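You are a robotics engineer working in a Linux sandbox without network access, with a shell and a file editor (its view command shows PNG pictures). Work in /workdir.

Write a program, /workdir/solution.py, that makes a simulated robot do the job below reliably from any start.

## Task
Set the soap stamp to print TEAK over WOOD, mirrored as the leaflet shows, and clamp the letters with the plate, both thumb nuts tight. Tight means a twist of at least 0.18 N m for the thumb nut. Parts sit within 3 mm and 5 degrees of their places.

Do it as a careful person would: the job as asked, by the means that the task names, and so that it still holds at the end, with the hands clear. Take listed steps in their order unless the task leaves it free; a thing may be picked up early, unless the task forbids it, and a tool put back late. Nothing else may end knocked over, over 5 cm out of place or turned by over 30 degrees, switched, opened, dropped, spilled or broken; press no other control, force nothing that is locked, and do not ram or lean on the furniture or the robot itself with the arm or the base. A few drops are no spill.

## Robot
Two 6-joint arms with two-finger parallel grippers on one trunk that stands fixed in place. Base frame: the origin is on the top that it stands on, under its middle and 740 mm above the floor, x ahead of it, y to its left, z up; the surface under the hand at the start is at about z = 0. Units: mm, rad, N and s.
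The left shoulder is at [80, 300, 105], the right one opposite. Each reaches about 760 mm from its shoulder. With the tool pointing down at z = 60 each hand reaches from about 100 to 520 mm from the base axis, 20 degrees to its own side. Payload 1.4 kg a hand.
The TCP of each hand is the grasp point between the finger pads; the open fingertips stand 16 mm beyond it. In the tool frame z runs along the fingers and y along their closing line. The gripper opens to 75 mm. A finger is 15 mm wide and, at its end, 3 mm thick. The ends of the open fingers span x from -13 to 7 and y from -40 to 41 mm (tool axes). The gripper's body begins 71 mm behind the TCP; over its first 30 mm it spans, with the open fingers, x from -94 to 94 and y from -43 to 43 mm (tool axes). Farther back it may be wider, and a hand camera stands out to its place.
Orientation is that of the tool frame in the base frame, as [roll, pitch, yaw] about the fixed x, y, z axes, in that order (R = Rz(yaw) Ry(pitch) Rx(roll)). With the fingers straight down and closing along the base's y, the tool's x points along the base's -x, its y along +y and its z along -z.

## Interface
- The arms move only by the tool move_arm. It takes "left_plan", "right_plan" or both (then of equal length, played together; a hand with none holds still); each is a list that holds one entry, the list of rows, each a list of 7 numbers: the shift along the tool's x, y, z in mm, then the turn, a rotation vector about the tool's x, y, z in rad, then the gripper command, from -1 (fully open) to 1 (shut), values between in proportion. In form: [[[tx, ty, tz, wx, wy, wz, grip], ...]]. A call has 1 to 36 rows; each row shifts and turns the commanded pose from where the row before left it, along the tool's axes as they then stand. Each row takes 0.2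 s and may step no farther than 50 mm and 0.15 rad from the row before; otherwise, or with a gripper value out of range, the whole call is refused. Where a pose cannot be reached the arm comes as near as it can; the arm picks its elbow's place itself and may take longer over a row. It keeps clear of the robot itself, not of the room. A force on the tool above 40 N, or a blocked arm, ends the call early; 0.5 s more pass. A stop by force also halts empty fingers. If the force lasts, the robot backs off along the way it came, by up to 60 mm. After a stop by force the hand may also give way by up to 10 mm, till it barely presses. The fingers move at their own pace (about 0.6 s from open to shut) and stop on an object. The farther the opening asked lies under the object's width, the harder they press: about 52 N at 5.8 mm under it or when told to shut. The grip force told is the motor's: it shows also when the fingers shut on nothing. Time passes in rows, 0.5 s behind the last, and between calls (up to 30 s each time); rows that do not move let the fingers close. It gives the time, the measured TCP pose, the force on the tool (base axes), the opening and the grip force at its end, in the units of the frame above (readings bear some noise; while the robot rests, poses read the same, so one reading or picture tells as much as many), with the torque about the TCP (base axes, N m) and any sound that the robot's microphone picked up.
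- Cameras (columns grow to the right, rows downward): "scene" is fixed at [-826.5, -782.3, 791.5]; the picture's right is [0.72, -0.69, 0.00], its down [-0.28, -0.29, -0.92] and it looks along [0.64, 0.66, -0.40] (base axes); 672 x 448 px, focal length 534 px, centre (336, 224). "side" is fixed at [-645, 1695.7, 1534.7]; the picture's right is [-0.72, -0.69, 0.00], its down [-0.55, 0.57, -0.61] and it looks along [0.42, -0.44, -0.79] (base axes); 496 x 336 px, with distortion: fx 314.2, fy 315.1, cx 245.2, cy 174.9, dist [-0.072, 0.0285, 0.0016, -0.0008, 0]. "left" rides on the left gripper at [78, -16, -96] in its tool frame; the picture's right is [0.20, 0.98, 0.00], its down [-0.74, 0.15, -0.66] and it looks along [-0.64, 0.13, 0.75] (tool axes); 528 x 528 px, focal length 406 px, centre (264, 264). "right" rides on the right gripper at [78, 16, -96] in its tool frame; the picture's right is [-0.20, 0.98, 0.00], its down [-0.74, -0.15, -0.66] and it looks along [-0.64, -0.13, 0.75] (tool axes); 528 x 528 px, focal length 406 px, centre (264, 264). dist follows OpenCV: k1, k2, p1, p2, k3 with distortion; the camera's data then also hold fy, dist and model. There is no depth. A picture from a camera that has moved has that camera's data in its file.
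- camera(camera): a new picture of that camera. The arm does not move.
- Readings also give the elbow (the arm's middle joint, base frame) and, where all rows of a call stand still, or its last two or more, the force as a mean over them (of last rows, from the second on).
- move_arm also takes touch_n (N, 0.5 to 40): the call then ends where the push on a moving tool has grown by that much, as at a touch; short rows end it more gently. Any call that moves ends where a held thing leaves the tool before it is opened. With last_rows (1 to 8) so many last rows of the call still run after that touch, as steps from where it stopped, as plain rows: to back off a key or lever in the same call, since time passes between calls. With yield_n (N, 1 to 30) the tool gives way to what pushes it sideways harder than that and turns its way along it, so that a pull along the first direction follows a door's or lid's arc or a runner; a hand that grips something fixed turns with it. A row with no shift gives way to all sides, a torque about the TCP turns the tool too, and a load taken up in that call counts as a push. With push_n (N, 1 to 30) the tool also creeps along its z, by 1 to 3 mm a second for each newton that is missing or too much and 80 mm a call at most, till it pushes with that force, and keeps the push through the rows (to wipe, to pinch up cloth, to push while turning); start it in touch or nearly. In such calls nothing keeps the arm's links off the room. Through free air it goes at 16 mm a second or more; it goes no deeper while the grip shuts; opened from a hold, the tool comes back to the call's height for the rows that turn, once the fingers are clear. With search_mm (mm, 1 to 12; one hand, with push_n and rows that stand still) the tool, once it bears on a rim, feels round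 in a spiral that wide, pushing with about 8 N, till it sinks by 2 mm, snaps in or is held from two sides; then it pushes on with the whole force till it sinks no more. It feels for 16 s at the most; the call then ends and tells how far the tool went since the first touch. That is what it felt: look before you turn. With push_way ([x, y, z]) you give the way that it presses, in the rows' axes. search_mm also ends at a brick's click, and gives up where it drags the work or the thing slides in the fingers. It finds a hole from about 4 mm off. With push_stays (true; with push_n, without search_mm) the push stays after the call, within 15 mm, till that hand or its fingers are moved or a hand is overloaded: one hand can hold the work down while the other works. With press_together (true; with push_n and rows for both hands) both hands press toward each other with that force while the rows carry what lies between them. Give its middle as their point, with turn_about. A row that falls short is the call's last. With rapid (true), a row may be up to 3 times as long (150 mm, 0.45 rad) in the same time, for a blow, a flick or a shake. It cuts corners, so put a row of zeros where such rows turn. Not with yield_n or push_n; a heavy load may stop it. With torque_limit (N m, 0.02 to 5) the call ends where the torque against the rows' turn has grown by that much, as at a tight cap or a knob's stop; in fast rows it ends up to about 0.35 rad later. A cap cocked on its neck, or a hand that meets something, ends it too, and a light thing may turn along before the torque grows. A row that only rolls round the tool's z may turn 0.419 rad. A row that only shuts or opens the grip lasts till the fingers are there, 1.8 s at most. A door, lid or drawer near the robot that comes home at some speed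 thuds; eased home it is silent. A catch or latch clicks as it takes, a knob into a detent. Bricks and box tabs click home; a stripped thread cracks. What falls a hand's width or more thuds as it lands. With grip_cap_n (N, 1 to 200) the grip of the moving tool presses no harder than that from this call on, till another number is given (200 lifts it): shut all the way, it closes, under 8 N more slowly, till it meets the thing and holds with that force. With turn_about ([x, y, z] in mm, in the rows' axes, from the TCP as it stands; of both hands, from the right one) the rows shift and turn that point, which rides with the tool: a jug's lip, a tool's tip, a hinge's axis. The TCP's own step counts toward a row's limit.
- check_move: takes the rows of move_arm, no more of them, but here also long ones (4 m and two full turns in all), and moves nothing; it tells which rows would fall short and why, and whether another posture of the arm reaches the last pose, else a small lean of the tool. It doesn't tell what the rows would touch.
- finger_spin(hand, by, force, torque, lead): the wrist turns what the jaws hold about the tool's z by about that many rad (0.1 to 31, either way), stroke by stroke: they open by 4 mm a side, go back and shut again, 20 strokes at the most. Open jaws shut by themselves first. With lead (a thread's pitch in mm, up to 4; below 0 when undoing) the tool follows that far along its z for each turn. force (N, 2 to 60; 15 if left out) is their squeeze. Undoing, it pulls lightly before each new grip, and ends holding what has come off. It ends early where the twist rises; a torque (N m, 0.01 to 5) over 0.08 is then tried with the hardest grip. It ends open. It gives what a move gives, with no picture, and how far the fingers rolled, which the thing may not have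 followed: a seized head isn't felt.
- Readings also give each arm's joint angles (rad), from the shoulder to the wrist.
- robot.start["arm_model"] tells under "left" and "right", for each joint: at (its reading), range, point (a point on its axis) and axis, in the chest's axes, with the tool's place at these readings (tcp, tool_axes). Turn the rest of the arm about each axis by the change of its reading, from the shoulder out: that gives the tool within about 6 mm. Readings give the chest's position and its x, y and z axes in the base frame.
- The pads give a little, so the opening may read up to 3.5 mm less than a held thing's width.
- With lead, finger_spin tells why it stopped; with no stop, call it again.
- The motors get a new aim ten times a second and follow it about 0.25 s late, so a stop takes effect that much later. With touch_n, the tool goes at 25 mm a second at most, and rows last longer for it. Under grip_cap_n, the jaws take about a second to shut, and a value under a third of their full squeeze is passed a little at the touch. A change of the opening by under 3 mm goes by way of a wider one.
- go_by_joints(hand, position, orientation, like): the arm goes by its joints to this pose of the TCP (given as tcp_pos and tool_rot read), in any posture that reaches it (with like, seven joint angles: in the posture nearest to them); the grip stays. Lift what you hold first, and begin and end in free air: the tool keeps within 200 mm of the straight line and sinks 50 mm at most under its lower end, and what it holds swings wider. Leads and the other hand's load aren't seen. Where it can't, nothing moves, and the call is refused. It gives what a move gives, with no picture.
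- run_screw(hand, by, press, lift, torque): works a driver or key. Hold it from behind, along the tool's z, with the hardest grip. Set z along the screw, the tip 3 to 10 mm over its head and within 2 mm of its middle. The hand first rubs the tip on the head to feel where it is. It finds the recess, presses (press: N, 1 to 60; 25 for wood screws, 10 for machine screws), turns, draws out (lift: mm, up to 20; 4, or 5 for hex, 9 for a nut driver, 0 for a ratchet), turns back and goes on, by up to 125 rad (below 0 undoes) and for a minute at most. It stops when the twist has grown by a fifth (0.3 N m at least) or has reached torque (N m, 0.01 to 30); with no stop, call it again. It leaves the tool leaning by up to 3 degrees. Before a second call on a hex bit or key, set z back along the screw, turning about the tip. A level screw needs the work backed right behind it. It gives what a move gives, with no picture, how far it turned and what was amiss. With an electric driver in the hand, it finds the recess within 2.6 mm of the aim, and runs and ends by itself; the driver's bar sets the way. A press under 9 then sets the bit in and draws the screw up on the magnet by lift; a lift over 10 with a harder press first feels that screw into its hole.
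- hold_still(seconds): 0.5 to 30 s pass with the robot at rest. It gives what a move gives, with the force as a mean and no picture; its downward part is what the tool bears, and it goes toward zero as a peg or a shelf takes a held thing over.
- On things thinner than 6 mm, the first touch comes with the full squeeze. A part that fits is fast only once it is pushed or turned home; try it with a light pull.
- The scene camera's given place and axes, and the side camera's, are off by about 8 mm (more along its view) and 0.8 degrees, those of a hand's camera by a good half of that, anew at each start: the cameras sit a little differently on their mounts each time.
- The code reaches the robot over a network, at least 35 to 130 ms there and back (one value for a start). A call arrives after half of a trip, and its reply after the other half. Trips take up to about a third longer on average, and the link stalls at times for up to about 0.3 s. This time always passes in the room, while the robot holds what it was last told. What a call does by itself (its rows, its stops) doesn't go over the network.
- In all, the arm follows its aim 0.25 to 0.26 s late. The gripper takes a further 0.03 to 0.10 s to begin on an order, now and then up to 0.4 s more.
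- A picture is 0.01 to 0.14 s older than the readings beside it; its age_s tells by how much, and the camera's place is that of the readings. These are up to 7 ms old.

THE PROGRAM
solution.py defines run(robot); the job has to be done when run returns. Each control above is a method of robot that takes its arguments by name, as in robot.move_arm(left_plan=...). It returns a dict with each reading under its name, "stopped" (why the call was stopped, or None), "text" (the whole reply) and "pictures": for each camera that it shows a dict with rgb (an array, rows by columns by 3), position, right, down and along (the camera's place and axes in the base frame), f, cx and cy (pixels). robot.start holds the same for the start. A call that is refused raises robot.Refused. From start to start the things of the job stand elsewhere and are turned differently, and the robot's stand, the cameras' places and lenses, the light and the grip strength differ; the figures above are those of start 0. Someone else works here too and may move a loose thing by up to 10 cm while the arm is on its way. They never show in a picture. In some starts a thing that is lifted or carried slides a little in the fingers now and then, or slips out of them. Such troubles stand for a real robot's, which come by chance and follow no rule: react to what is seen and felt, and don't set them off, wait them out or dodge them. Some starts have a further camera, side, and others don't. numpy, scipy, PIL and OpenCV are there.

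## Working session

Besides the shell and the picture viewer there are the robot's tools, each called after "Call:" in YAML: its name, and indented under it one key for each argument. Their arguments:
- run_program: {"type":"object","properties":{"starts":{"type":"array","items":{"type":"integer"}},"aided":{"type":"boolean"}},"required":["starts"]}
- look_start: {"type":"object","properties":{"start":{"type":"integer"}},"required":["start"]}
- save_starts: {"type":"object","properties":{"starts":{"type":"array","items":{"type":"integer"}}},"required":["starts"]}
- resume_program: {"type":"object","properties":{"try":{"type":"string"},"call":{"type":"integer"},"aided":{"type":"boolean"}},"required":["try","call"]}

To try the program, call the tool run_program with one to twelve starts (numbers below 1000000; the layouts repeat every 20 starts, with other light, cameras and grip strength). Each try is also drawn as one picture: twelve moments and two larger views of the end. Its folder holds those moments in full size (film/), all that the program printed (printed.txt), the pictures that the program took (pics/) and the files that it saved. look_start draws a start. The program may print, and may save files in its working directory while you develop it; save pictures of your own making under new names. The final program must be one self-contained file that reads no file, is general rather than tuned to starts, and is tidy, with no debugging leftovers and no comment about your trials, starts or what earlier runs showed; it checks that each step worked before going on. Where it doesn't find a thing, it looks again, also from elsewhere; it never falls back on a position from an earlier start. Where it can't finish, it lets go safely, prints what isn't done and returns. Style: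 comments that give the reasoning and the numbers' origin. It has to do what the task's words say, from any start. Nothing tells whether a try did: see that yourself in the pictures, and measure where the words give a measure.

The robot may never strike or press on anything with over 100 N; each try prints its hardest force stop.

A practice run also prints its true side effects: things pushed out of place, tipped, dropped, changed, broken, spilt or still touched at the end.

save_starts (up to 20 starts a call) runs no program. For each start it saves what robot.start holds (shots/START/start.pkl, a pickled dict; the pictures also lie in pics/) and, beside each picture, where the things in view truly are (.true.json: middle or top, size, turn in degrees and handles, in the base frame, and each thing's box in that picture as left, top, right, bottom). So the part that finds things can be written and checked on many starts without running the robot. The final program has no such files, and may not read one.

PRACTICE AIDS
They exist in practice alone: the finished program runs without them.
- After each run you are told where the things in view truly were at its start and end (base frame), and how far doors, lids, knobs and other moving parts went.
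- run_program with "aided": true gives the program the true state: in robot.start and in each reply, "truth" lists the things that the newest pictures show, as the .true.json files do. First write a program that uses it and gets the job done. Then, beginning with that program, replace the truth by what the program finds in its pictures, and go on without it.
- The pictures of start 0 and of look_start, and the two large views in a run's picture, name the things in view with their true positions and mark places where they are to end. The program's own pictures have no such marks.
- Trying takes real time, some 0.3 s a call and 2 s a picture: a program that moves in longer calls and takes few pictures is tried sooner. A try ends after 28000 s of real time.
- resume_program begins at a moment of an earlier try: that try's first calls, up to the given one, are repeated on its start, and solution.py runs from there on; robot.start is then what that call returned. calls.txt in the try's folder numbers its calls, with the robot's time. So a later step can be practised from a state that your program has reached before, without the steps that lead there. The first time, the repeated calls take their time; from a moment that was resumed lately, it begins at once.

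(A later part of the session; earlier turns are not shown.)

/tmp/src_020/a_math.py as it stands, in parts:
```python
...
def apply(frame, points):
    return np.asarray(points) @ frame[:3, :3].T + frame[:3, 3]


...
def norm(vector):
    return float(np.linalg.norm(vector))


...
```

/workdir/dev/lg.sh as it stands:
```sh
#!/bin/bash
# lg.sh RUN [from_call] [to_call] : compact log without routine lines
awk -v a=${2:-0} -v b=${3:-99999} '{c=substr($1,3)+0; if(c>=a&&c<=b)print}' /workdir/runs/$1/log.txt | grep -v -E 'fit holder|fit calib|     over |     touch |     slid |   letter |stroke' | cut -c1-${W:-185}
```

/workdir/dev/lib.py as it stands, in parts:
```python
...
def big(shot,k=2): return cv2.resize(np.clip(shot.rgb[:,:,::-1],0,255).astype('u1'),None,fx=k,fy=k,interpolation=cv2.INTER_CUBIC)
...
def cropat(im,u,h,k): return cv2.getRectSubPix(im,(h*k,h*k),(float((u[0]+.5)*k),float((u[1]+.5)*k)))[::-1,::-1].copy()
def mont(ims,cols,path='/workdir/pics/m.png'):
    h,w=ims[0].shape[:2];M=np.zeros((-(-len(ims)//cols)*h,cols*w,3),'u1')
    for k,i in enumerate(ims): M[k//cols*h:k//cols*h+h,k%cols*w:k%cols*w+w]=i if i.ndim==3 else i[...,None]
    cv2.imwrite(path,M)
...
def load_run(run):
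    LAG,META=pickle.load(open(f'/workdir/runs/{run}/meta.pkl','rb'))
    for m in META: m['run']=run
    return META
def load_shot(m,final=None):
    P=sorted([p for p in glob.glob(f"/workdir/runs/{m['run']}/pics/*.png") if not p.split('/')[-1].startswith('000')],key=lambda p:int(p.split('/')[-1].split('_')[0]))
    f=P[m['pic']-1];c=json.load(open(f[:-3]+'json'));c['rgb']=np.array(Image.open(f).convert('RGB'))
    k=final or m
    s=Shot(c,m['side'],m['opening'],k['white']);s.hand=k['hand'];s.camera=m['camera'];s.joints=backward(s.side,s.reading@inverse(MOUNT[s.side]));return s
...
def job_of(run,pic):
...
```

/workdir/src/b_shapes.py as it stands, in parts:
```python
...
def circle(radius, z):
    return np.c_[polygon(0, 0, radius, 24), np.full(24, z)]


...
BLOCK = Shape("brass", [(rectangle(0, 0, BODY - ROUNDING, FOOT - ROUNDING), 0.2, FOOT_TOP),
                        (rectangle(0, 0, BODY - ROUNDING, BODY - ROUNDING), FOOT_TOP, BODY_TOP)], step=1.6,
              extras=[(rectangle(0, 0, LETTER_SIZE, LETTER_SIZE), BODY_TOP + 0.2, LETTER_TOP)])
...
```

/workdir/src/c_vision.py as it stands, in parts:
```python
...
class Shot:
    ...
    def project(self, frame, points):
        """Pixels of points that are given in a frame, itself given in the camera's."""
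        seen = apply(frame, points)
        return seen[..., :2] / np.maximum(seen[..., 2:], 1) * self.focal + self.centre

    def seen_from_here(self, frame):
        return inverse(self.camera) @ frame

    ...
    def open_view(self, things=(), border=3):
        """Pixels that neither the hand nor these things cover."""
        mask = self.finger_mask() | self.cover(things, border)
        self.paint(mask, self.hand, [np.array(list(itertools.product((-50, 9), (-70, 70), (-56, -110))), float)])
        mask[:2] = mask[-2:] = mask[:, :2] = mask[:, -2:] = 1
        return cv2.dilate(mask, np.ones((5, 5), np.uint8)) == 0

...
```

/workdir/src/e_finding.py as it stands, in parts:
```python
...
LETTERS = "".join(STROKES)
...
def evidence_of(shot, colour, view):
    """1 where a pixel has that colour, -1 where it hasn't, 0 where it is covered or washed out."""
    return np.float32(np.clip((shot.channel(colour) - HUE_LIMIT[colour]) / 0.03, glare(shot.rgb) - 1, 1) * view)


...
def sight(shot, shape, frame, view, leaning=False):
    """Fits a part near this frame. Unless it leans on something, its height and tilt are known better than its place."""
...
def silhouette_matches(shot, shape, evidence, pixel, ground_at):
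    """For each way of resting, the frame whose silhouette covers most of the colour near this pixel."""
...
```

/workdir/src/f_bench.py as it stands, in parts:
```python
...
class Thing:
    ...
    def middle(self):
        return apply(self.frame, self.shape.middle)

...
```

```bash
cd /workdir && W=200 dev/lg.sh 022_start98 30 200 | head -120
```

```text
[c48 p24 t87] calib rms 0.82 [398.67  65.09] -90.71 [-0.4  0.8 -0.   1.   1.2  0.5  1.3 -1.  -2.1 -0.  -0.8 -0. ] [ 0.7  0.6  0.3 -2.  -0.2 -1.4 -1.3  1.   0.4  0.3 -0.4  0. ]
[c48 p24 t87]   steel None 0.00 w0.0 [284.  67.  22.] yaw -91 tilt 0 | true  pl d=[ 0.  -0.  -0.5] yaw -90.0 tilt 0
[c48 p24 t87]   brass N 1.63 w4.3 [ 449. -213.   27.] yaw 90 tilt 0 | true  n  d=[-1.6 -2.6  0.8] yaw -90.0 tilt 0
[c48 p24 t87]   brass D 0.01 w1.4 [ 530. -189.   15.] yaw 164 tilt 0 | true  d  d=[ 0.5  0.3 -1.6] yaw 163.0 tilt 0
[c48 p24 t87]   brass O 0.52 w3.8 [ 318. -197.   27.] yaw 76 tilt 0 | true  o  d=[-2.8 -0.6  1.5] yaw -101.0 tilt 0
[c48 p24 t87]   brass A 0.57 w3.3 [ 461. -104.   24.] yaw -66 tilt 0 | true  a  d=[ 0.8 -1.8 -1.8] yaw -65.0 tilt 0
[c48 p24 t87]   red None 0.00 w3.3 [ 353. -253.   17.] yaw 7 tilt 0 | true nut d=[-1.7 -0.5 -0.4] yaw -175.0 tilt 0
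[c48 p24 t87]   brass O 1.21 w4.1 [185.  24.  19.] yaw 40 tilt 0 | true  o  d=[-2.3 -0.5  1.5] yaw 43.0 tilt 0
[c48 p24 t87]   red None 0.00 w2.8 [219. -75.  16.] yaw 21 tilt 0 | true nut d=[-1.8 -0.4 -0.9] yaw 52.0 tilt 0
[c48 p24 t87]   brass L 0.24 w3.2 [ 193. -149.    7.] yaw 120 tilt 90 | true  t  d=[-1.1 -1.3 -1. ] yaw 162.0 tilt 90
[c48 p24 t87]   brass L 1.83 w5.3 [456. 286.  27.] yaw -91 tilt 0 | true  l  d=[-0.8  1.6  1.2] yaw -90.0 tilt 0
[c48 p24 t87]   brass I 1.79 w4.8 [392. 342.  25.] yaw 90 tilt 0 | true  i  d=[ 0.3  1.8 -1.2] yaw 90.0 tilt 0
[c48 p24 t87]   brass E 0.39 w3.2 [520. 337.  20.] yaw -101 tilt 0 | true  e  d=[ 5.3  3.3 -6.3] yaw -101.0 tilt 0
[c48 p24 t87]   brass W 1.20 w2.9 [494. 243.  25.] yaw -61 tilt 0 | true  w  d=[ 0.6  1.6 -1. ] yaw -60.0 tilt 0
[c48 p24 t87]   brass K 2.23 w4.2 [246. 255.  27.] yaw 77 tilt 0 | true  k  d=[-0.3  1.2  1.2] yaw 84.0 tilt 0
[c48 p24 t87] STATE survey at call 48
[c58 p28 t128] PLAN brass L 0.07 w4.3 [ 193. -149.    4.] yaw 98 tilt 90 | true  t  d=[-1.  -1.9 -3.7] yaw 162.0 tilt 90
[c58 p28 t128]      right relay 28.0 1.2 [0. 0. 0.] grip [-14.1   0.   25.3] z [ 0.99 -0.    0.1 ] joints [ 45.   4. 127.  54.  87.  13.] cpu 24
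[c60 p29 t133]   take L 0.07 w2.8 [-0.16 -0.7  -0.74] [ 1.2 -0.  -0. ] | true  t  d=[-1.  -0.6 -3.6] yaw 162.0 tilt 90
[c62 p30 t136]   take L 0.12 w3.0 [-0.62  0.21 -1.63] [ 1.89  0.   -0.  ] | true  t  d=[ 0.2 -0.8 -3.1] yaw 162.0 tilt 90
[c64 p30 t139]   grip w 18.6 miss [ 0.17 -0.09  0.28] [-0.01  0.11  0.01] f [-0.5 -0.1  0.2]
[c66 p30 t142] SETBACK the fingers did not close on it
[c66 p30 t142] PLAN brass L 0.12 w3.0 [ 194. -148.    5.] yaw -45 tilt 90 | true  t  d=[ 0.2  0.2 -3.1] yaw -152.0 tilt 90
[c66 p30 t142]      right relay 28.0 1.2 [0. 0. 0.] grip [-14.1   0.   25.3] z [ 0.99 -0.    0.1 ] joints [ 45.   4. 127.  54.  87.  15.] cpu 26
[c68 p31 t144]   take L 0.12 w2.8 [1.02 1.99 0.74] [ 1.2  0.  -0. ] | true  t  d=[ 0.3 -1.5 -4.1] yaw -152.0 tilt 90
[c70 p32 t147]   take L 0.16 w3.7 [-0.2   1.76  0.28] [ 1.33  0.   -0.  ] | true  t  d=[ 0.6 -1.1 -2.9] yaw -152.0 tilt 90
[c72 p32 t150]   grip w 18.6 miss [0.49 0.19 0.03] [ 0.15 -0.1   0.19] f [-0.2  0.3  1. ]
[c74 p32 t153] SETBACK the fingers did not close on it
[c74 p32 t153] PLAN brass L 0.16 w3.7 [ 195. -149.    5.] yaw -51 tilt 90 | true  t  d=[-0.4 -0.1 -2.9] yaw -154.0 tilt 90
[c74 p32 t153]      right relay 28.0 1.2 [0. 0. 0.] grip [-14.1   0.   25.3] z [ 0.99 -0.    0.1 ] joints [ 44.   3. 127.  54.  87.  16.] cpu 28
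[c76 p33 t155]   take L 0.16 w2.5 [0.57 2.24 1.13] [ 1.79  0.   -0.  ] | true  t  d=[-0.6 -2.1 -3.5] yaw -154.0 tilt 90
[c78 p34 t158]   take L 0.26 w3.9 [-0.43  1.62  0.86] [ 1.68  0.   -0.  ] | true  t  d=[-0.6 -1.4 -2.5] yaw -154.0 tilt 90
[c80 p34 t161]   grip w 17.9 miss [0.7  0.41 1.01] [ 0.1  -0.05 -0.02] f [0.1 0.9 3.8]
[c82 p34 t164] SETBACK the fingers did not close on it
[c82 p34 t164] PLAN brass L 0.26 w3.9 [ 194. -151.    6.] yaw -63 tilt 90 | true  t  d=[-1.6 -0.4 -2.5] yaw -155.0 tilt 90
[c82 p34 t164]      right relay 28.0 1.2 [0. 0. 0.] grip [-14.1   0.   25.3] z [ 0.99 -0.    0.1 ] joints [ 44.   3. 127.  54.  86.  17.] cpu 31
[c84 p35 t166]   take L 0.26 w2.8 [ 1.    1.79 -0.67] [ 0.95  0.   -0.  ] | true  t  d=[-0.3 -1.5 -3.5] yaw -155.0 tilt 90
[c86 p36 t169]   take L 0.32 w3.7 [-0.04  1.55 -0.54] [ 0.73  0.   -0.  ] | true  t  d=[-0.5 -1.4 -2.4] yaw -155.0 tilt 90
[c88 p36 t172]   grip w 18.6 miss [ 0.74 -0.27 -0.03] [ 0.   -0.14 -0.21] f [ 0.4 -0.4  1.2]
[c90 p36 t174] SETBACK the fingers did not close on it
[c90 p36 t174] PLAN brass L 0.32 w3.7 [ 195. -152.    6.] yaw -63 tilt 90 | true  t  d=[-0.5 -0.4 -2.4] yaw -156.0 tilt 90
[c90 p36 t174]      right relay 28.0 1.2 [0. 0. 0.] grip [-14.1   0.   25.3] z [ 0.99 -0.    0.1 ] joints [ 43.   3. 127.  54.  86.  17.] cpu 33
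[c92 p37 t177]   take L 0.32 w2.7 [1.17 2.21 0.53] [ 2.04 -0.   -0.  ] | true  t  d=[-0.3 -2.  -3.6] yaw -156.0 tilt 90
[c94 p38 t180]   take L 0.42 w3.5 [-0.88  1.7   0.89] [ 2.16  0.   -0.  ] | true  t  d=[-0.9 -1.7 -1.6] yaw -156.0 tilt 90
[c96 p38 t183]   grip w 17.9 miss [0.41 0.13 0.32] [-0.03  0.2   0.06] f [0.6 0.4 2.4]
[c98 p38 t185] SETBACK the fingers did not close on it
[c98 p38 t185] PLAN brass L 0.42 w3.5 [ 195. -153.    6.] yaw -89 tilt 90 | true  t  d=[-0.9  0.3 -1.6] yaw -157.0 tilt 90
[c98 p38 t185]      right relay 28.0 1.2 [0. 0. 0.] grip [-14.1   0.   25.3] z [ 0.99 -0.    0.1 ] joints [ 43.   3. 128.  54.  86.  18.] cpu 34
[c100 p39 t188]   take L 0.42 w3.0 [ 2.41  2.36 -0.71] [ 0.87  0.   -0.  ] | true  t  d=[ 0.6 -1.3 -4. ] yaw -157.0 tilt 90
[c102 p40 t190]   take L 0.44 w1.0 [ 2.55  2.14 -1.81] [-0.11  0.   -0.  ] | true  t  d=[ 1.7 -1.  -4.1] yaw -157.0 tilt 90
[c104 p40 t193]   grip w 18.8 miss [-0.74 -0.58 -0.02] [-0.1   0.14 -0.34] f [-0.1 -0.6  2.4]
[c106 p40 t196] SETBACK the fingers did not close on it
[c119 p45 t234] PLAN brass L 0.69 w3.9 [ 196. -155.    7.] yaw -59 tilt 90 | true  t  d=[-0.9 -1.  -1.5] yaw -160.0 tilt 90
[c119 p45 t234]      right relay 28.0 1.2 [0. 0. 0.] grip [-14.1   0.   25.3] z [ 0.99 -0.    0.1 ] joints [ 42.   2. 128.  54.  86.  19.] cpu 43
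[c121 p46 t238]   take L 0.69 w2.8 [ 2.5   0.64 -0.01] [1.64 0.   0.  ] | true  t  d=[-0.8 -1.1 -4. ] yaw -160.0 tilt 90
[c123 p47 t241]   take L 0.69 w0.9 [ 3.24  1.25 -1.62] [1.11 0.   0.  ] | true  t  d=[ 1.  -1.2 -4.7] yaw -160.0 tilt 90
[c125 p47 t244]   grip w 18.8 miss [ 0.28 -0.42  0.28] [ 0.22  0.07 -0.09] f [ 0.  -0.5  3.4]
[c127 p47 t247] SETBACK the fingers did not close on it
[c190 p70 t411] PLAN brass L 0.69 w3.2 [ 196. -155.    6.] yaw -119 tilt 90 | true  t  d=[-1.3  0.2 -1.8] yaw -161.0 tilt 90
[c190 p70 t411]      right relay 28.0 1.2 [0. 0. 0.] grip [-14.1   0.   25.3] z [ 0.99 -0.    0.1 ] joints [ 42.   2. 128.  54.  86.  20.] cpu 52
[c192 p71 t419]   take L 0.69 w2.7 [ 2.59  2.51 -0.3 ] [ 1.35  0.   -0.  ] | true  t  d=[-0.3 -1.6 -4.4] yaw -161.0 tilt 90
[c194 p72 t422]   take L 0.70 w0.9 [ 2.32  2.22 -1.13] [-0.24  0.   -0.  ] | true  t  d=[ 0.6 -1.5 -4.1] yaw -161.0 tilt 90
[c196 p72 t426]   grip w 18.6 miss [ 0.53 -1.05  0.86] [ 0.31 -0.03 -0.4 ] f [-0.2  0.3  1.3]
[c198 p72 t428] SETBACK the fingers did not close on it
```

```bash
cd /workdir && cat dev/ov.py | head -30; cat src/b_shapes.py
```

```text
import sys,glob,cv2,numpy as np
# ov.py run  n[:tag] ... [crop=x0,y0,x1,y1] [w=400] [cols=4]
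run=sys.argv[1];o=dict(a.split('=') for a in sys.argv[2:] if '=' in a);ims=[]
x0,y0,x1,y1=map(int,o.get('crop','0,0,1056,1056').split(','));w=int(o.get('w',400));cols=int(o.get('cols',4))
for a in sys.argv[2:]:
    if '=' in a: continue
    n,_,tag=a.partition(':');fs=sorted(glob.glob(f'/workdir/runs/{run}/o{int(n):03d}_{tag or "*"}.jpg'))
    for f in fs or [None]:
        if f: im=cv2.imread(f)
        else:
            P=sorted(glob.glob(f'/workdir/runs/{run}/pics/*.png'),key=lambda p:int(p.split('/')[-1].split('_')[0]));P=[p for p in P if not p.split('/')[-1].startswith('000')]
            im=cv2.resize(cv2.imread(P[int(n)-1]),(1056,1056),interpolation=cv2.INTER_CUBIC)[::-1,::-1]
        im=np.clip(255*(im/255.)**float(o.get('g',1)),0,255).astype('u1')
        im=cv2.resize(im[y0:y1,x0:x1],(w,w*(y1-y0)//(x1-x0)),interpolation=cv2.INTER_AREA);cv2.putText(im,f.split('/')[-1][:-4] if f else n,(2,14),0,.5,(0,255,255),1);ims.append(im)
h=ims[0].shape[0];cols=min(cols,len(ims));M=np.zeros((-(-len(ims)//cols)*h,cols*w,3),'u1')
for k,i in enumerate(ims): M[k//cols*h:k//cols*h+h,k%cols*w:k%cols*w+w]=i
cv2.imwrite('/workdir/pics/m.png',M)
# ----------------------------------------------------------------------------------------------
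# The parts. All sizes were measured in hand-camera pictures.
# The holder's frame lies in the middle of its top face: x to the reader's right, y towards the
# leaflet. A block's frame lies in the middle of its sole, y towards the top of its letter. The
# frames of the plate and of a nut lie in the middle of the underside.
# ----------------------------------------------------------------------------------------------

BOARD_TOP, BOARD_SIZE, BOARD_Y = 9.0, (850.0, 300.0), -30.0
HOLDER_TOP, HOLDER_SIZE = 24.2, (184.0, 72.0, 15.2)
POCKET_SIZE, POCKET_DEPTH, PITCH, ROW_Y = (15.8, 20.8), 7.0, 18.0, 17.0
STUD_X, STUD_TOP = 74.0, 15.0
BODY, BODY_TOP, FOOT, FOOT_TOP, LETTER_SIZE, LETTER_TOP = 15.0, 32.0, 20.0, 7.0, 12.0, 34.5
ROUNDING = 0.6          # by so much their rounded edges make blocks and plate look slimmer
PLATE_SIZE, WINDOW_SIZE, HOLE = (180.0, 58.0, 5.0), (71.8, 16.6), 7.3
PLATE_SEAT = 1.0        # the plate lies on the blocks' feet
RESTS_X, RESTS_Y, RESTS_TOP = 54.0, -115.0, 19.0
NUT_RADIUS, NUT_HEIGHT, COLLAR_RADIUS, COLLAR_HEIGHT, BORE = 14.0, 16.0, 8.0, 5.0, 6.0
FLAT, NUT_WIDTH = 30 * DEG, 27.0        # a nut's wheel has twelve flats
NUT_OPENING = 36.0      # the fingers pass round the wheel, and clear of the letters
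TIGHT = 0.35            # N m: twice what is asked, since torques are only reckoned from the motors
THREAD = 1.0            # mm a turn: the studs are M6
NUT_TURNS = 6 * 2 * np.pi               # a nut slips 3 mm onto its stud, and is then 6 mm over the plate
LEAFLET_Y, LEAFLET_WIDTH, LEAFLET_HEIGHT, LEAFLET_LEAN = 138.0, 420.0, 265.0, 28 * DEG
WALL_Y = 335.0

# Mirrored, each word runs from right to left, and the first word lies in the far row. This is
# also the order of the leaflet's steps.
SLOTS = [(letter, (1.5 - place) * PITCH, row * ROW_Y)
         for word, row in (("TEAK", 1), ("WOOD", -1)) for place, letter in enumerate(word)]

OUTLINE, RIM = range(2)             # kinds of edge: convex, or round an opening


def rectangle(x, y, width, depth):
    return [(x + i * width / 2, y + j * depth / 2) for i, j in ((-1, -1), (1, -1), (1, 1), (-1, 1))]


def polygon(x, y, radius, corners):
    angles = np.arange(corners) * 2 * np.pi / corners
    return np.c_[x + radius * np.cos(angles), y + radius * np.sin(angles)]


def circle(radius, z):
    return np.c_[polygon(0, 0, radius, 24), np.full(24, z)]


def prism_corners(outline, low, high):
    return np.array([(*corner, z) for z in (low, high) for corner in outline])


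class Shape:
    """A part made of upright prisms, with points along its edges for matching it to pictures.

    Extras are further prisms of it, whose own edges don't show clearly.
    """

    def __init__(self, colour, prisms, openings=(), step=2.0, extras=()):
        self.colour = colour
        self.solids = [prism_corners(*prism) for prism in prisms]
        self.bulk = self.solids + [prism_corners(*prism) for prism in extras]
        self.planes = [np.unique(ConvexHull(solid).equations.round(5), axis=0) for solid in self.bulk]
        self.corners = np.vstack(self.bulk)
        self.middle = (self.corners.min(0) + self.corners.max(0)) / 2
        # It rests on those faces of its hull over which its middle lies.
        hull = np.unique(ConvexHull(self.corners).equations.round(5), axis=0)
        feet = self.middle - hull[:, :3] * (hull @ np.r_[self.middle, 1])[:, None]
        self.ups = -hull[(feet @ hull[:, :3].T + hull[:, 3] < 0.01).all(1), :3]
        rows = []
        for outline, low, high in prisms:
            rows += self._ring(outline, high, Z, OUTLINE, step) + self._ring(outline, low, -Z, OUTLINE, step)
            normals = self._normals(outline)
            for i, corner in enumerate(outline):
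                rows += self._line((*corner, low), (*corner, high), normals[i - 1], normals[i], OUTLINE, step)
        for outline, z in openings:
            rows += self._ring(outline, z, Z, RIM, step)
        self.edges = np.array(rows)
        # Where one prism stands on another, the edges between them are no part of the outline.
        below = self.edges[:, :3] + 0.2 * self.edges[:, 6:9] - 0.2 * self.edges[:, 9:12]
        self.edges = self.edges[~self.contains(below) | (self.edges[:, 12] == RIM)]

    @staticmethod
    def _normals(outline):
        along = unit(np.roll(outline, -1, 0) - np.array(outline))
        return np.c_[along[:, 1], -along[:, 0], np.zeros(len(along))]

    def _ring(self, outline, z, face, kind, step):
        walls = self._normals(outline) * (-1 if kind == RIM else 1)
        return [row for i, wall in enumerate(walls) for row in self._line(
            (*outline[i], z), (*outline[(i + 1) % len(walls)], z), face, wall, kind, step)]

    @staticmethod
    def _line(start, end, face, other_face, kind, step):
        """Rows of point, direction, the normals of both faces and kind; none right at a corner."""
        start, end = np.array(start, float), np.array(end, float)
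        length = norm(end - start)
        count, spare = max(1, round(length / step)), min(0.6, 0.2 * length)
        places = spare + (np.arange(count) + 0.5) / count * (length - 2 * spare)
        return [np.r_[start + unit(end - start) * place, unit(end - start), face, other_face, kind]
                for place in places]

    def levelled(self, frame, within=np.inf):
        """The frame turned to the nearest way of resting, unless that moves a corner by more than so many mm."""
        axis = np.cross(frame[:3, :3] @ self.ups[(self.ups @ frame[2, :3]).argmax()], Z)
        level = turn_about(apply(frame, self.middle), unit(axis) * np.arcsin(norm(axis))) @ frame
        return level if np.abs(apply(level, self.corners) - apply(frame, self.corners)).max() < within else frame

    def grounded(self, frame):
        return shifted(frame, -apply(frame, self.corners)[:, 2].min() * Z)

    def resting(self, up):
        """The frame in which it rests over the origin with this side up."""
        return self.grounded(pose(rotation=turn(unit(np.cross(up, Z)) * np.arccos(up[2]))) @ pose(-self.middle))

    def leans(self, frame):
        return (self.ups @ frame[2, :3]).max() < np.cos(DEG)

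    def contains(self, points):
        return np.any([(points @ p[:, :3].T + p[:, 3] < 0).all(1) for p in self.planes], axis=0)

    def meets(self, eye, points, beyond=False):
        """Whether the rays from the eye enter the part before these points (or at all)."""
        hit = np.zeros(len(points), bool)
        for planes in self.planes:
            start = planes[:, :3] @ eye + planes[:, 3] + 0.05
            rate = (points - eye) @ planes[:, :3].T
            crossing = -start / np.where(np.abs(rate) < 1e-9, 1e-9, rate)
            enters = np.where(rate < 0, crossing, 0).max(1)
            leaves = np.where(rate >= 0, crossing, np.inf).min(1)
            hit |= (enters < leaves) & (beyond | (enters < 0.997))
        return hit


def holder_shape():
    length, depth, height = HOLDER_SIZE
    shape = Shape("blue", [(rectangle(0, 0, length, depth), -height, 0)],
                  [(rectangle(x, y, *POCKET_SIZE), 0) for _, x, y in SLOTS], step=3.5)
    # Wooden stops hide the middle of each side up to 8.5 mm under the top face.
    edges = shape.edges
    behind_stop = (edges[:, 8] < -0.5) & ((np.abs(edges[:, 0]) < 54) | (np.abs(edges[:, 1]) < 23))
    edges[behind_stop, :3] += 0.5 * edges[behind_stop, 9:12] + (height - 8.5) * Z
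    return shape


def plate_shape():
    length, depth, height = PLATE_SIZE
    openings = [(outline, height) for side in (-1, 1) for outline in (
        rectangle(0, side * ROW_Y, *WINDOW_SIZE), polygon(side * STUD_X, 0, HOLE / 2, 12))]
    return Shape("steel", [(rectangle(0, 0, length - ROUNDING, depth - ROUNDING), 0, height)], openings, step=3.0)


HOLDER = holder_shape()
PLATE = plate_shape()
BLOCK = Shape("brass", [(rectangle(0, 0, BODY - ROUNDING, FOOT - ROUNDING), 0.2, FOOT_TOP),
                        (rectangle(0, 0, BODY - ROUNDING, BODY - ROUNDING), FOOT_TOP, BODY_TOP)], step=1.6,
              extras=[(rectangle(0, 0, LETTER_SIZE, LETTER_SIZE), BODY_TOP + 0.2, LETTER_TOP)])
# A nut is a red wheel on a steel collar, which the wheel hides from above.
NUT = Shape("red", [(polygon(0, 0, NUT_RADIUS, 12), COLLAR_HEIGHT, NUT_HEIGHT)],
            [(polygon(0, 0, BORE / 2, 12), NUT_HEIGHT)], step=2.4,
            extras=[(polygon(0, 0, COLLAR_RADIUS, 8), 0, COLLAR_HEIGHT - 0.2)])
```

```bash
cd /workdir && cat src/e_finding.py
```

```text
# ----------------------------------------------------------------------------------------------
# Finding the parts in pictures
# ----------------------------------------------------------------------------------------------

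# Halfway between the hue of each material and that of the nearest other one (wood, or the board).
HUE_LIMIT = {"blue": 0.09, "steel": -0.045, "brass": 0.09, "red": 0.11}

# The raised letters as they read on the blocks, that is mirrored: strokes 1.8 mm wide. N, I and L
# lie on the board as well and must not be mistaken for the others.
STROKES = {
    "T": [[(-5.5, 5.5), (5.5, 5.5)], [(0, 5.5), (0, -5.5)]],
    "E": [[(-5, 5.5), (4.3, 5.5), (4.3, -5.5), (-5, -5.5)], [(4.3, 0), (-3, 0)]],
    "A": [[(-5.3, -5.5), (0, 5.5), (5.3, -5.5)], [(-3, -1.4), (3, -1.4)]],
    "K": [[(4.2, 5.5), (4.2, -5.5)], [(-4.5, 5.5), (3.8, 0), (-4.5, -5.5)]],
    "W": [[(-5.7, 5.5), (-3, -5.5), (0, 2), (3, -5.5), (5.7, 5.5)]],
    "O": [[(-2.3, 5.4), (2.3, 5.4), (5.3, 2.3), (5.3, -2.3), (2.3, -5.4), (-2.3, -5.4), (-5.3, -2.3),
           (-5.3, 2.3), (-2.3, 5.4)]],
    "D": [[(4.2, 5.5), (4.2, -5.5), (-1, -5.5), (-5.2, -2.3), (-5.2, 2.3), (-1, 5.5), (4.2, 5.5)]],
    "N": [[(-4.6, 5.5), (-4.6, -5.5), (4.6, 5.5), (4.6, -5.5)]],
    "I": [[(0, 5.5), (0, -5.5)]],
    "L": [[(3.7, 5.5), (3.7, -5.5), (-4.3, -5.5)]]}
LETTERS = "".join(STROKES)
# A letter counts as read where its votes lead by this much. One good view gives an O a lead of
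# about 0.4 over a D, and the other letters over 1.
SURE = 0.4


def resting_turns(*families, spin=0.0):
    return [[turn(yaw * DEG * Z) @ turn(np.array(tip) * DEG) @ turn(spin * Z) for yaw in yaws] for tip, yaws in families]


# A block stands, lies on a flat side, or lies on its foot's flange with the head lower; its ends are
# much alike in silhouette, so each way round is tried. A nut lies flat, leans, stands on its rim or
# lies upside down.
RESTING = {
    BLOCK: resting_turns(((0, 0, 0), range(0, 180, 15)), *itertools.product(
        ((0, 90, 0), (96, 0, 0)), (range(0, 180, 15), range(180, 360, 15)))),
    NUT: resting_turns(((0, 0, 0), [0]), *[((tip, 0, 0), range(0, 360, 30)) for tip in (20, 40, 60)],
                       ((90, 0, 0), range(0, 360, 20)), ((180, 0, 0), [0]), spin=FLAT / 2)}


def evidence_of(shot, colour, view):
    """1 where a pixel has that colour, -1 where it hasn't, 0 where it is covered or washed out."""
    return np.float32(np.clip((shot.channel(colour) - HUE_LIMIT[colour]) / 0.03, glare(shot.rgb) - 1, 1) * view)


def search_flat(shots, shape, height, middle, extent):
    """Likely frames, best first, of the holder or the plate with its top face at that height."""
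    cell = 3.0
    steps = np.arange(-extent - 120, extent + 120, cell)
    grid = np.stack([*np.meshgrid(middle[0] + steps, middle[1] + steps), np.full((len(steps),) * 2, height)], -1)
    total = np.zeros(grid.shape[:2], np.float32)
    for shot in shots:
        pixels = np.float32(shot.pixel_of(grid))
        near = np.linalg.norm(grid - shot.camera[:3, 3], axis=-1) < 520
        total += near * cv2.remap(evidence_of(shot, shape.colour, shot.open_view()), pixels[..., 0], pixels[..., 1],
                                  cv2.INTER_LINEAR)
    total = np.clip(total, -1, 1)
    kernel_grid = np.stack(np.meshgrid(*[np.arange(-40, 41) * cell] * 2), -1)
    half, top = shape.corners.max(0)[:2], shape.corners[:, 2].max()
    found = []
    for yaw in np.arange(0, 180, 4) * DEG:
        outside = (np.abs(kernel_grid @ turn(yaw * Z)[:2, :2]) - half).max(-1)
        kernel = np.float32(np.where(outside < 0, 1, -0.7 * (outside > 3) * (outside < 18)))
        _, score, _, (column, row) = cv2.minMaxLoc(cv2.matchTemplate(total, kernel, cv2.TM_CCORR))
        found.append((score / (outside < 0).sum(), lying_flat(*grid[row + 40, column + 40] - top * Z, yaw)))
    return sorted(found, key=lambda entry: -entry[0])


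def read_letter(shot, frame, view):
    """How well each letter, at each quarter turn, matches the block's top face (correlation)."""
    ray = unit(inverse(frame)[:3, 3] - BODY_TOP * Z)
    steps = np.arange(-32, 33) / 4
    face = np.stack([*np.meshgrid(steps, steps), np.full((len(steps),) * 2, BODY_TOP)], -1)
    pixels = np.float32(shot.project(frame, face))
    inner = slice(6, -6)
    scores = np.zeros((len(LETTERS), 4))
    if ray[2] < 0.3 or shot.look_up(view, pixels[inner, inner].reshape(-1, 2)).mean() < 0.97:
        return scores
    seen = cv2.remap(shot.rgb[..., :2].sum(2), pixels[..., 0], pixels[..., 1], cv2.INTER_LINEAR)
    seen = np.log(np.minimum(seen, np.float32(np.percentile(seen[inner, inner], 85))) + 20)     # without glints
    # A raised stroke hides a strip of the face behind it, and a far one is blurred.
    hidden = -ray[:2] / ray[2] * (LETTER_TOP - 0.3 - BODY_TOP)
    blur = 4 * frame[2, 3] / shot.focal * 0.9
    for (index, letter), quarter in itertools.product(enumerate(LETTERS), range(4)):
        drawn = np.full(seen.shape, 255, np.uint8)
        for stroke, share in itertools.product(STROKES[letter], np.linspace(0, 1, 2 + int(norm(hidden)))):
            corners = np.array(stroke) @ turn(quarter * np.pi / 2 * Z)[:2, :2].T + share * hidden
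            cv2.polylines(drawn, [np.int32((corners * 4 + 32) * 16)], False, 0, 6, shift=4)
        drawn = cv2.GaussianBlur(np.float32(drawn), (0, 0), blur)[inner, inner]
        scores[index, quarter] = cv2.matchTemplate(seen, drawn, cv2.TM_CCOEFF_NORMED).max()
    return np.clip(scores, 0, 0.95)


def collar_side(shot, frame, view):
    """A nut's frame, turned over if the picture has the grey collar on the wheel's other face."""
    over = frame @ turn_about((COLLAR_HEIGHT + NUT_HEIGHT) / 2 * Z, np.pi * X)
    facing = unit(inverse(frame)[:3, 3] - NUT.middle)[2]
    plain, collared = (frame, over) if facing > 0 else (over, frame)
    on_wheel = view & (cv2.erode(shot.paint(shot.blank(), frame, NUT.solids), np.ones((3, 3), np.uint8)) > 0)
    rings = [shot.project(collared, ring) for ring in (circle(0.7 * COLLAR_RADIUS, 0), circle(12, COLLAR_HEIGHT))]
    collar, wheel = (shot.look_up(shot.channel("red"), ring[shot.look_up(on_wheel, ring)]) for ring in rings)
    if abs(facing) < 0.3 or min(len(collar), len(wheel)) < 6 or np.median(wheel) < HUE_LIMIT["red"]:
        return frame
    return collared if np.median(collar) < 0.3 * np.median(wheel) else plain


class Sighting:
    """A part as one picture shows it. Its frame is in the base frame."""

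    def __init__(self, shot, shape, fit, view):
        frame = collar_side(shot, fit.frame, view) if shape is NUT else fit.frame
        # A tilt that is within the error of a fit is taken for such an error.
        self.shape, self.share, self.frame = shape, fit.share, shape.levelled(shot.camera @ frame, 2.2)
        self.middle = apply(self.frame, shape.middle)
        self.distance = norm(self.middle - shot.camera[:3, 3])
        self.in_view = shot.look_up(view, shot.project(fit.frame, shape.edges[:, :3])).mean()
        self.votes, self.merit = np.zeros((len(LETTERS), 4)), fit.share
        if shape is BLOCK:
            scores = read_letter(shot, fit.frame, view)
            # Log-likelihoods. Far, slanting and badly fitted faces are misread, so they count less.
            steepness = unit(inverse(fit.frame)[:3, 3] - BODY_TOP * Z)[2]
            self.votes = -np.log(1 - scores ** 2) * (
                ramp(steepness, 0.35, 0.7) * ramp(self.distance, 420, 270) * ramp(fit.share, 0.35, 0.7))
            # A letter's top points along the foot, which is plain to see on a lying block.
            self.votes[:, 1::2] *= self.frame[2, 2] > 0.9
            crosswise = scores[:, 1::2].max() > max(0.6, scores[:, ::2].max() + 0.08)
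            self.merit += 0.25 * max(0, scores[:, ::2].max() - 0.5) - 0.3 * crosswise
        self.worth = (max(self.merit, 0) * self.in_view) ** 2 / self.distance


def sight(shot, shape, frame, view, leaning=False):
    """Fits a part near this frame. Unless it leans on something, its height and tilt are known better than its place."""
    height, tilt = (4, 0.2) if leaning or shape.leans(frame) else (2.5, 0.03)
    sightings = []
    # The flanges hardly show in a silhouette, so a standing block is tried both ways.
    for guess in [frame] + [spun(frame, np.pi / 2)] * int(shape is BLOCK and frame[2, 2] > 0.9):
        to_base = np.kron(np.eye(2), guess[:3, :3])
        trust = to_base.T @ weights(5, 5, height, tilt, tilt, 0.15) @ to_base
        guess = shot.seen_from_here(guess)
        fit = fit_shape(shot, shape, guess, trust, 8 if guess[2, 3] > 200 else 14, view, restarts=2 + 4 * (frame[2, 2] < 0.9))
        sightings.append(Sighting(shot, shape, fit, view))
    best = max(sightings, key=lambda sighting: sighting.merit)
    best.votes[:, ::2] += 3 * (best.share - min(s.share for s in sightings)) * ramp(best.distance, 420, 270)
    return best


def find_plate(shot, view, expected):
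    """The plate, at an expected frame or wherever else the picture shows it; None if it doesn't."""
    def guesses():
        yield from ((frame, 0.06) for frame in expected)
        # It lies low, on its rests or on the board, or else askew on the letters.
        for height, tilt in ((RESTS_TOP, 0.06), (45, 0.2)):
            score, frame = search_flat([shot], PLATE, height, shot.point_at(shot.centre + (0, -100), height), 200)[0]
            if score > 0.2:
                yield frame, tilt

    for frame, tilt in guesses():
        trust = weights(8, 8, 80 * tilt, tilt, 0.7 * tilt, 0.06)
        fit = fit_shape(shot, PLATE, shot.seen_from_here(frame), trust, 25, view, restarts=8)
        dbg("fit", "plate", shot, PLATE, fit, shot.seen_from_here(frame))  #DBG
        if fit.share > 0.6 and fit.matched > 40:
            return Sighting(shot, PLATE, fit, view)
    return None


def silhouette_matches(shot, shape, evidence, pixel, ground_at):
    """For each way of resting, the frame whose silhouette covers most of the colour near this pixel."""
    # Near an edge, the part may be on the one level or on the other.
    grounds = {ground_at(shot.point_at(pixel, height) + aside) for height in (4, 20, 36)
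               for aside in 6 * np.array([X, -X, Y, -Y])}
    scale = min(1.0, 1.2 * apply(inverse(shot.camera), shot.point_at(pixel, max(grounds) + 12))[2] / shot.focal)
    to_patch = np.c_[scale * np.eye(2), 60 - scale * pixel]
    patch = cv2.warpAffine(evidence, to_patch, (120, 120))
    # A block's dark letter, and a nut's collar and highlight, are parts of them.
    patch = cv2.morphologyEx(patch, cv2.MORPH_CLOSE, np.ones((5, 5) if shape is BLOCK else (15, 15), np.uint8))
    if shape is NUT:        # only the dark bore tells which way it leans
        red = np.log(cv2.warpAffine(shot.rgb[..., 0], to_patch, (120, 120), borderValue=255) + 10)
        square = np.ones((11, 11), np.uint8)
        patch[(cv2.erode(patch, square) > 0) & (cv2.morphologyEx(red, cv2.MORPH_BLACKHAT, square) > 0.4)] = -1
    results = []
    for ground, family in itertools.product(grounds, RESTING[shape]):
        tried = []
        for rotation in family:
            height = ground - ((shape.corners - shape.middle) @ rotation[2]).min()
            frame = pose(shot.point_at(pixel, height) - rotation @ shape.middle, rotation)
            drawn = np.zeros((76, 76), np.float32)
            parts = [(solid, 1) for solid in shape.solids]
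            facing = unit(apply(inverse(frame), shot.camera[:3, 3]))[2]
            if abs(facing) > 0.3 and shape is NUT:
                parts.append((circle(BORE / 2, NUT_HEIGHT * (facing > 0)), -2))
            elif facing > 0.3:      # seen from aside, a block's face is too dark to show its hue
                parts.append((shape.solids[1][4:], 0.2 + 0.8 * ramp(facing * rotation[2, 2], 0.7, 0.9)))
            for solid, value in parts:
                corners = (shot.project(shot.seen_from_here(frame), solid) - pixel) * scale + 38
                cv2.fillConvexPoly(drawn, cv2.convexHull(np.int32(corners * 16)), value, shift=4)
            _, score, _, place = cv2.minMaxLoc(cv2.matchTemplate(patch, drawn, cv2.TM_CCORR))
            moved = shot.point_at(pixel + (np.array(place) - 22) / scale, height) - shot.point_at(pixel, height)
            tried.append((score, score / max(np.abs(drawn).sum(), 1), shifted(frame, moved)))
        results.append(max(tried, key=lambda entry: entry[0]))
    return sorted(results, key=lambda entry: -entry[0])


def likeliest(shot, shape, view, matches):
    """The best sighting from these matches, if any. Most parts stand, and few lean on something."""
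    best, best_odds = None, 0
    for leaning, (score, filled, frame) in itertools.product((False, True), matches):
        good = best is not None and best.share > 0.7
        if filled < 0.25 or score < (0.8 if good else 0.65) * matches[0][0] or leaning and (good or frame[2, 2] > 0.98):
            continue
        sighting = sight(shot, shape, frame, view, leaning)
        odds = score / matches[0][0] + sighting.merit + 0.1 * (sighting.frame[2, 2] > 0.98) - 0.15 * leaning
        if sighting.share > 0.35 and odds > best_odds:
            best, best_odds = sighting, odds
    return best


def find_parts(shot, shape, view, ground_at):
    """All blocks, or all nuts, that the picture shows within 420 mm.

    From under 30 degrees above the ground, a standing block can't be told from one that lies farther off.
    """
    evidence = evidence_of(shot, shape.colour, view)
    sightings = []
    for _ in range(14):
        depth = cv2.distanceTransform(np.uint8(cv2.GaussianBlur(evidence, (0, 0), 1) > 0.3), cv2.DIST_L2, 3)
        _, radius, _, pixel = cv2.minMaxLoc(depth)
        if radius < 3:
            break
        pixel = np.array(pixel, float)
        distance = norm(shot.point_at(pixel, BOARD_TOP + 12) - shot.camera[:3, 3])
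        done = cv2.circle(shot.blank(), tuple(pixel.astype(int)), int(radius + 3), 1, -1)
        if distance < min(420, 2 * (shot.camera[2, 3] - BOARD_TOP - 12)) and radius * distance / shot.focal > 2.5:
            sighting = likeliest(shot, shape, view, silhouette_matches(shot, shape, evidence, pixel, ground_at))
            if sighting is not None:
                sightings.append(sighting)
                done |= shot.cover([(shot.seen_from_here(sighting.frame), shape)], 5)
        evidence[done > 0] = np.minimum(evidence[done > 0], 0)
    return sightings
```

```bash
cd /workdir && python3 dev/ov.py 022_start98 25 26 27 28 29 30 32 45 w=400 cols=4 g=0.8
```

```text
(no output)
```

View /workdir/pics/m.png

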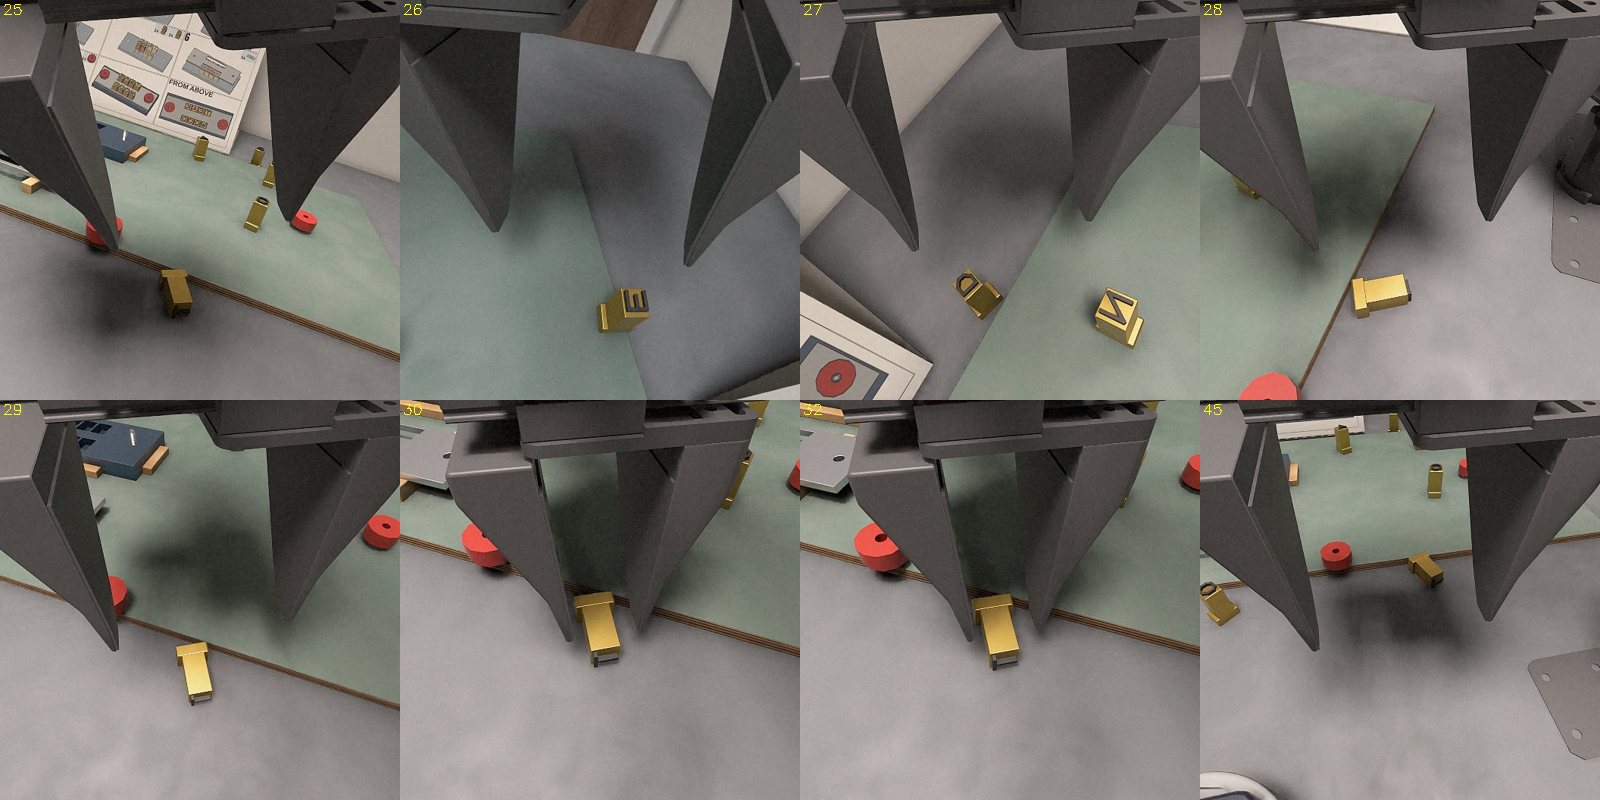

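```bash
cd /workdir && cat > /tmp/t2.py <<'E'
def dbg(*a):pass
exec(open('/workdir/dev/lib.py').read())
run='022_start98';M=load_run(run);ims=[]
for pic in (25,28,29,30):
    m=[m for m in M if m['pic']==pic][0];nx=[m for m in M if m['pic']==pic+1][0]
    s=load_shot(m,M[-1]);
    c,f,l,ip=min([t for t in nx['things'] if t[0]=='brass'],key=lambda t:norm(apply(t[1],BLOCK.middle)-(195,-149,7)))
    im=big(s,3);fr=s.seen_from_here(f)
    for p in s.project(fr,BLOCK.edges[:,:3]): cv2.circle(im,tuple(np.round((p+.5)*3-.5).astype(int)),1,(0,255,0),-1)
    ims.append(cropat(im,s.project(fr,BLOCK.middle[None])[0],110,3))
    j,a,_=job_of(run,pic);view=s.open_view()
    ev=evidence_of(s,'brass',view);px=s.project(fr,BLOCK.middle[None])[0]
    ms=silhouette_matches(s,BLOCK,ev,px,j.bench.ground_at)
    print(pic,'thing z axis',f[:3,2])
    for sc,fi,F in ms[:7]:
        g=sight(s,BLOCK,F,view);print('   %.0f %.2f'%(sc,fi),F[:3,2].round(2),apply(F,BLOCK.middle).round(),'share %.2f merit %.2f'%(g.share,g.merit),g.frame[:3,2].round(2),LETTERS[g.votes.max(1).argmax()],g.votes.max().round(2))
    g=sight(s,BLOCK,f,view);print('   expected share %.2f merit %.2f'%(g.share,g.merit))
mont(ims,4)
E
python3 /tmp/t2.py
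```

```text
25 thing z axis [-0.86 -0.51  0.  ]
   628 0.76 [-0.86 -0.5  -0.1 ] [ 190. -151.    9.] share 0.65 merit 0.65 [-0.84 -0.53 -0.1 ] L 0.08
   614 0.77 [-0.87 -0.5   0.  ] [ 193. -150.    7.] share 0.90 merit 0.98 [-0.86 -0.51  0.  ] T 0.79
   614 0.62 [ 0.86  0.5  -0.1 ] [ 198. -146.    9.] share 0.53 merit 0.53 [ 0.86  0.5  -0.1 ] T -0.0
   565 0.55 [0.87 0.5  0.  ] [ 197. -147.    7.] share 0.55 merit 0.55 [0.87 0.49 0.  ] T -0.0
   417 0.47 [0. 0. 1.] [ 194. -149.   17.] share 0.42 merit 0.42 [-0. -0.  1.] W 0.28
   expected share 0.88 merit 0.96
28 thing z axis [-0.86 -0.51  0.  ]
   808 0.81 [-0.87 -0.5   0.  ] [ 192. -148.    7.] share 0.92 merit 0.92 [-0.86 -0.51 -0.  ] T -0.0
   782 0.78 [-0.86 -0.5  -0.1 ] [ 193. -147.    9.] share 0.68 merit 0.68 [-0.84 -0.53 -0.1 ] T -0.0
   749 0.76 [ 0.86  0.5  -0.1 ] [ 195. -147.    9.] share 0.54 merit 0.54 [ 0.89  0.44 -0.1 ] T -0.0
   729 0.72 [0.87 0.5  0.  ] [ 195. -147.    7.] share 0.51 merit 0.51 [0.87 0.49 0.  ] T -0.0
   429 0.51 [0. 0. 1.] [ 197. -142.   17.] share 0.25 merit 0.28 [-0.  0.  1.] T 0.05
   expected share 0.99 merit 0.99
29 thing z axis [-0.87 -0.49  0.  ]
   613 0.78 [-0.87 -0.5   0.  ] [ 192. -148.    7.] share 0.70 merit 0.72 [-0.87 -0.49 -0.  ] T 0.0
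   585 0.76 [-0.86 -0.5  -0.1 ] [ 191. -149.    9.] share 0.47 merit 0.47 [-0.8  -0.59 -0.1 ] T -0.0
   561 0.78 [0. 0. 1.] [ 193. -148.   17.] share 0.39 merit 0.41 [ 0. -0.  1.] T 0.04
   500 0.58 [ 0.86  0.5  -0.1 ] [ 198. -145.    9.] share 0.49 merit 0.49 [ 0.86  0.5  -0.1 ] T -0.0
   449 0.49 [0.87 0.5  0.  ] [ 197. -146.    7.] share 0.33 merit 0.33 [ 0.76  0.65 -0.  ] T -0.0
   expected share 0.69 merit 0.69
30 thing z axis [-0.88 -0.48 -0.  ]
   579 0.78 [-0.87 -0.5   0.  ] [ 192. -149.    7.] share 0.68 merit 0.40 [-0.87 -0.49 -0.  ] E 0.04
   558 0.74 [-0.86 -0.5  -0.1 ] [ 190. -149.    9.] share 0.43 merit 0.43 [-0.82 -0.57 -0.1 ] T -0.0
   499 0.62 [0. 0. 1.] [ 192. -148.   17.] share 0.30 merit 0.30 [ 0. -0.  1.] T 0.07
   483 0.57 [ 0.86  0.5  -0.1 ] [ 199. -145.    9.] share 0.38 merit 0.38 [ 0.8   0.58 -0.1 ] T -0.0
   432 0.48 [0.87 0.5  0.  ] [ 198. -145.    7.] share 0.35 merit 0.35 [ 0.87  0.49 -0.  ] T -0.0
   expected share 0.71 merit 0.43
```

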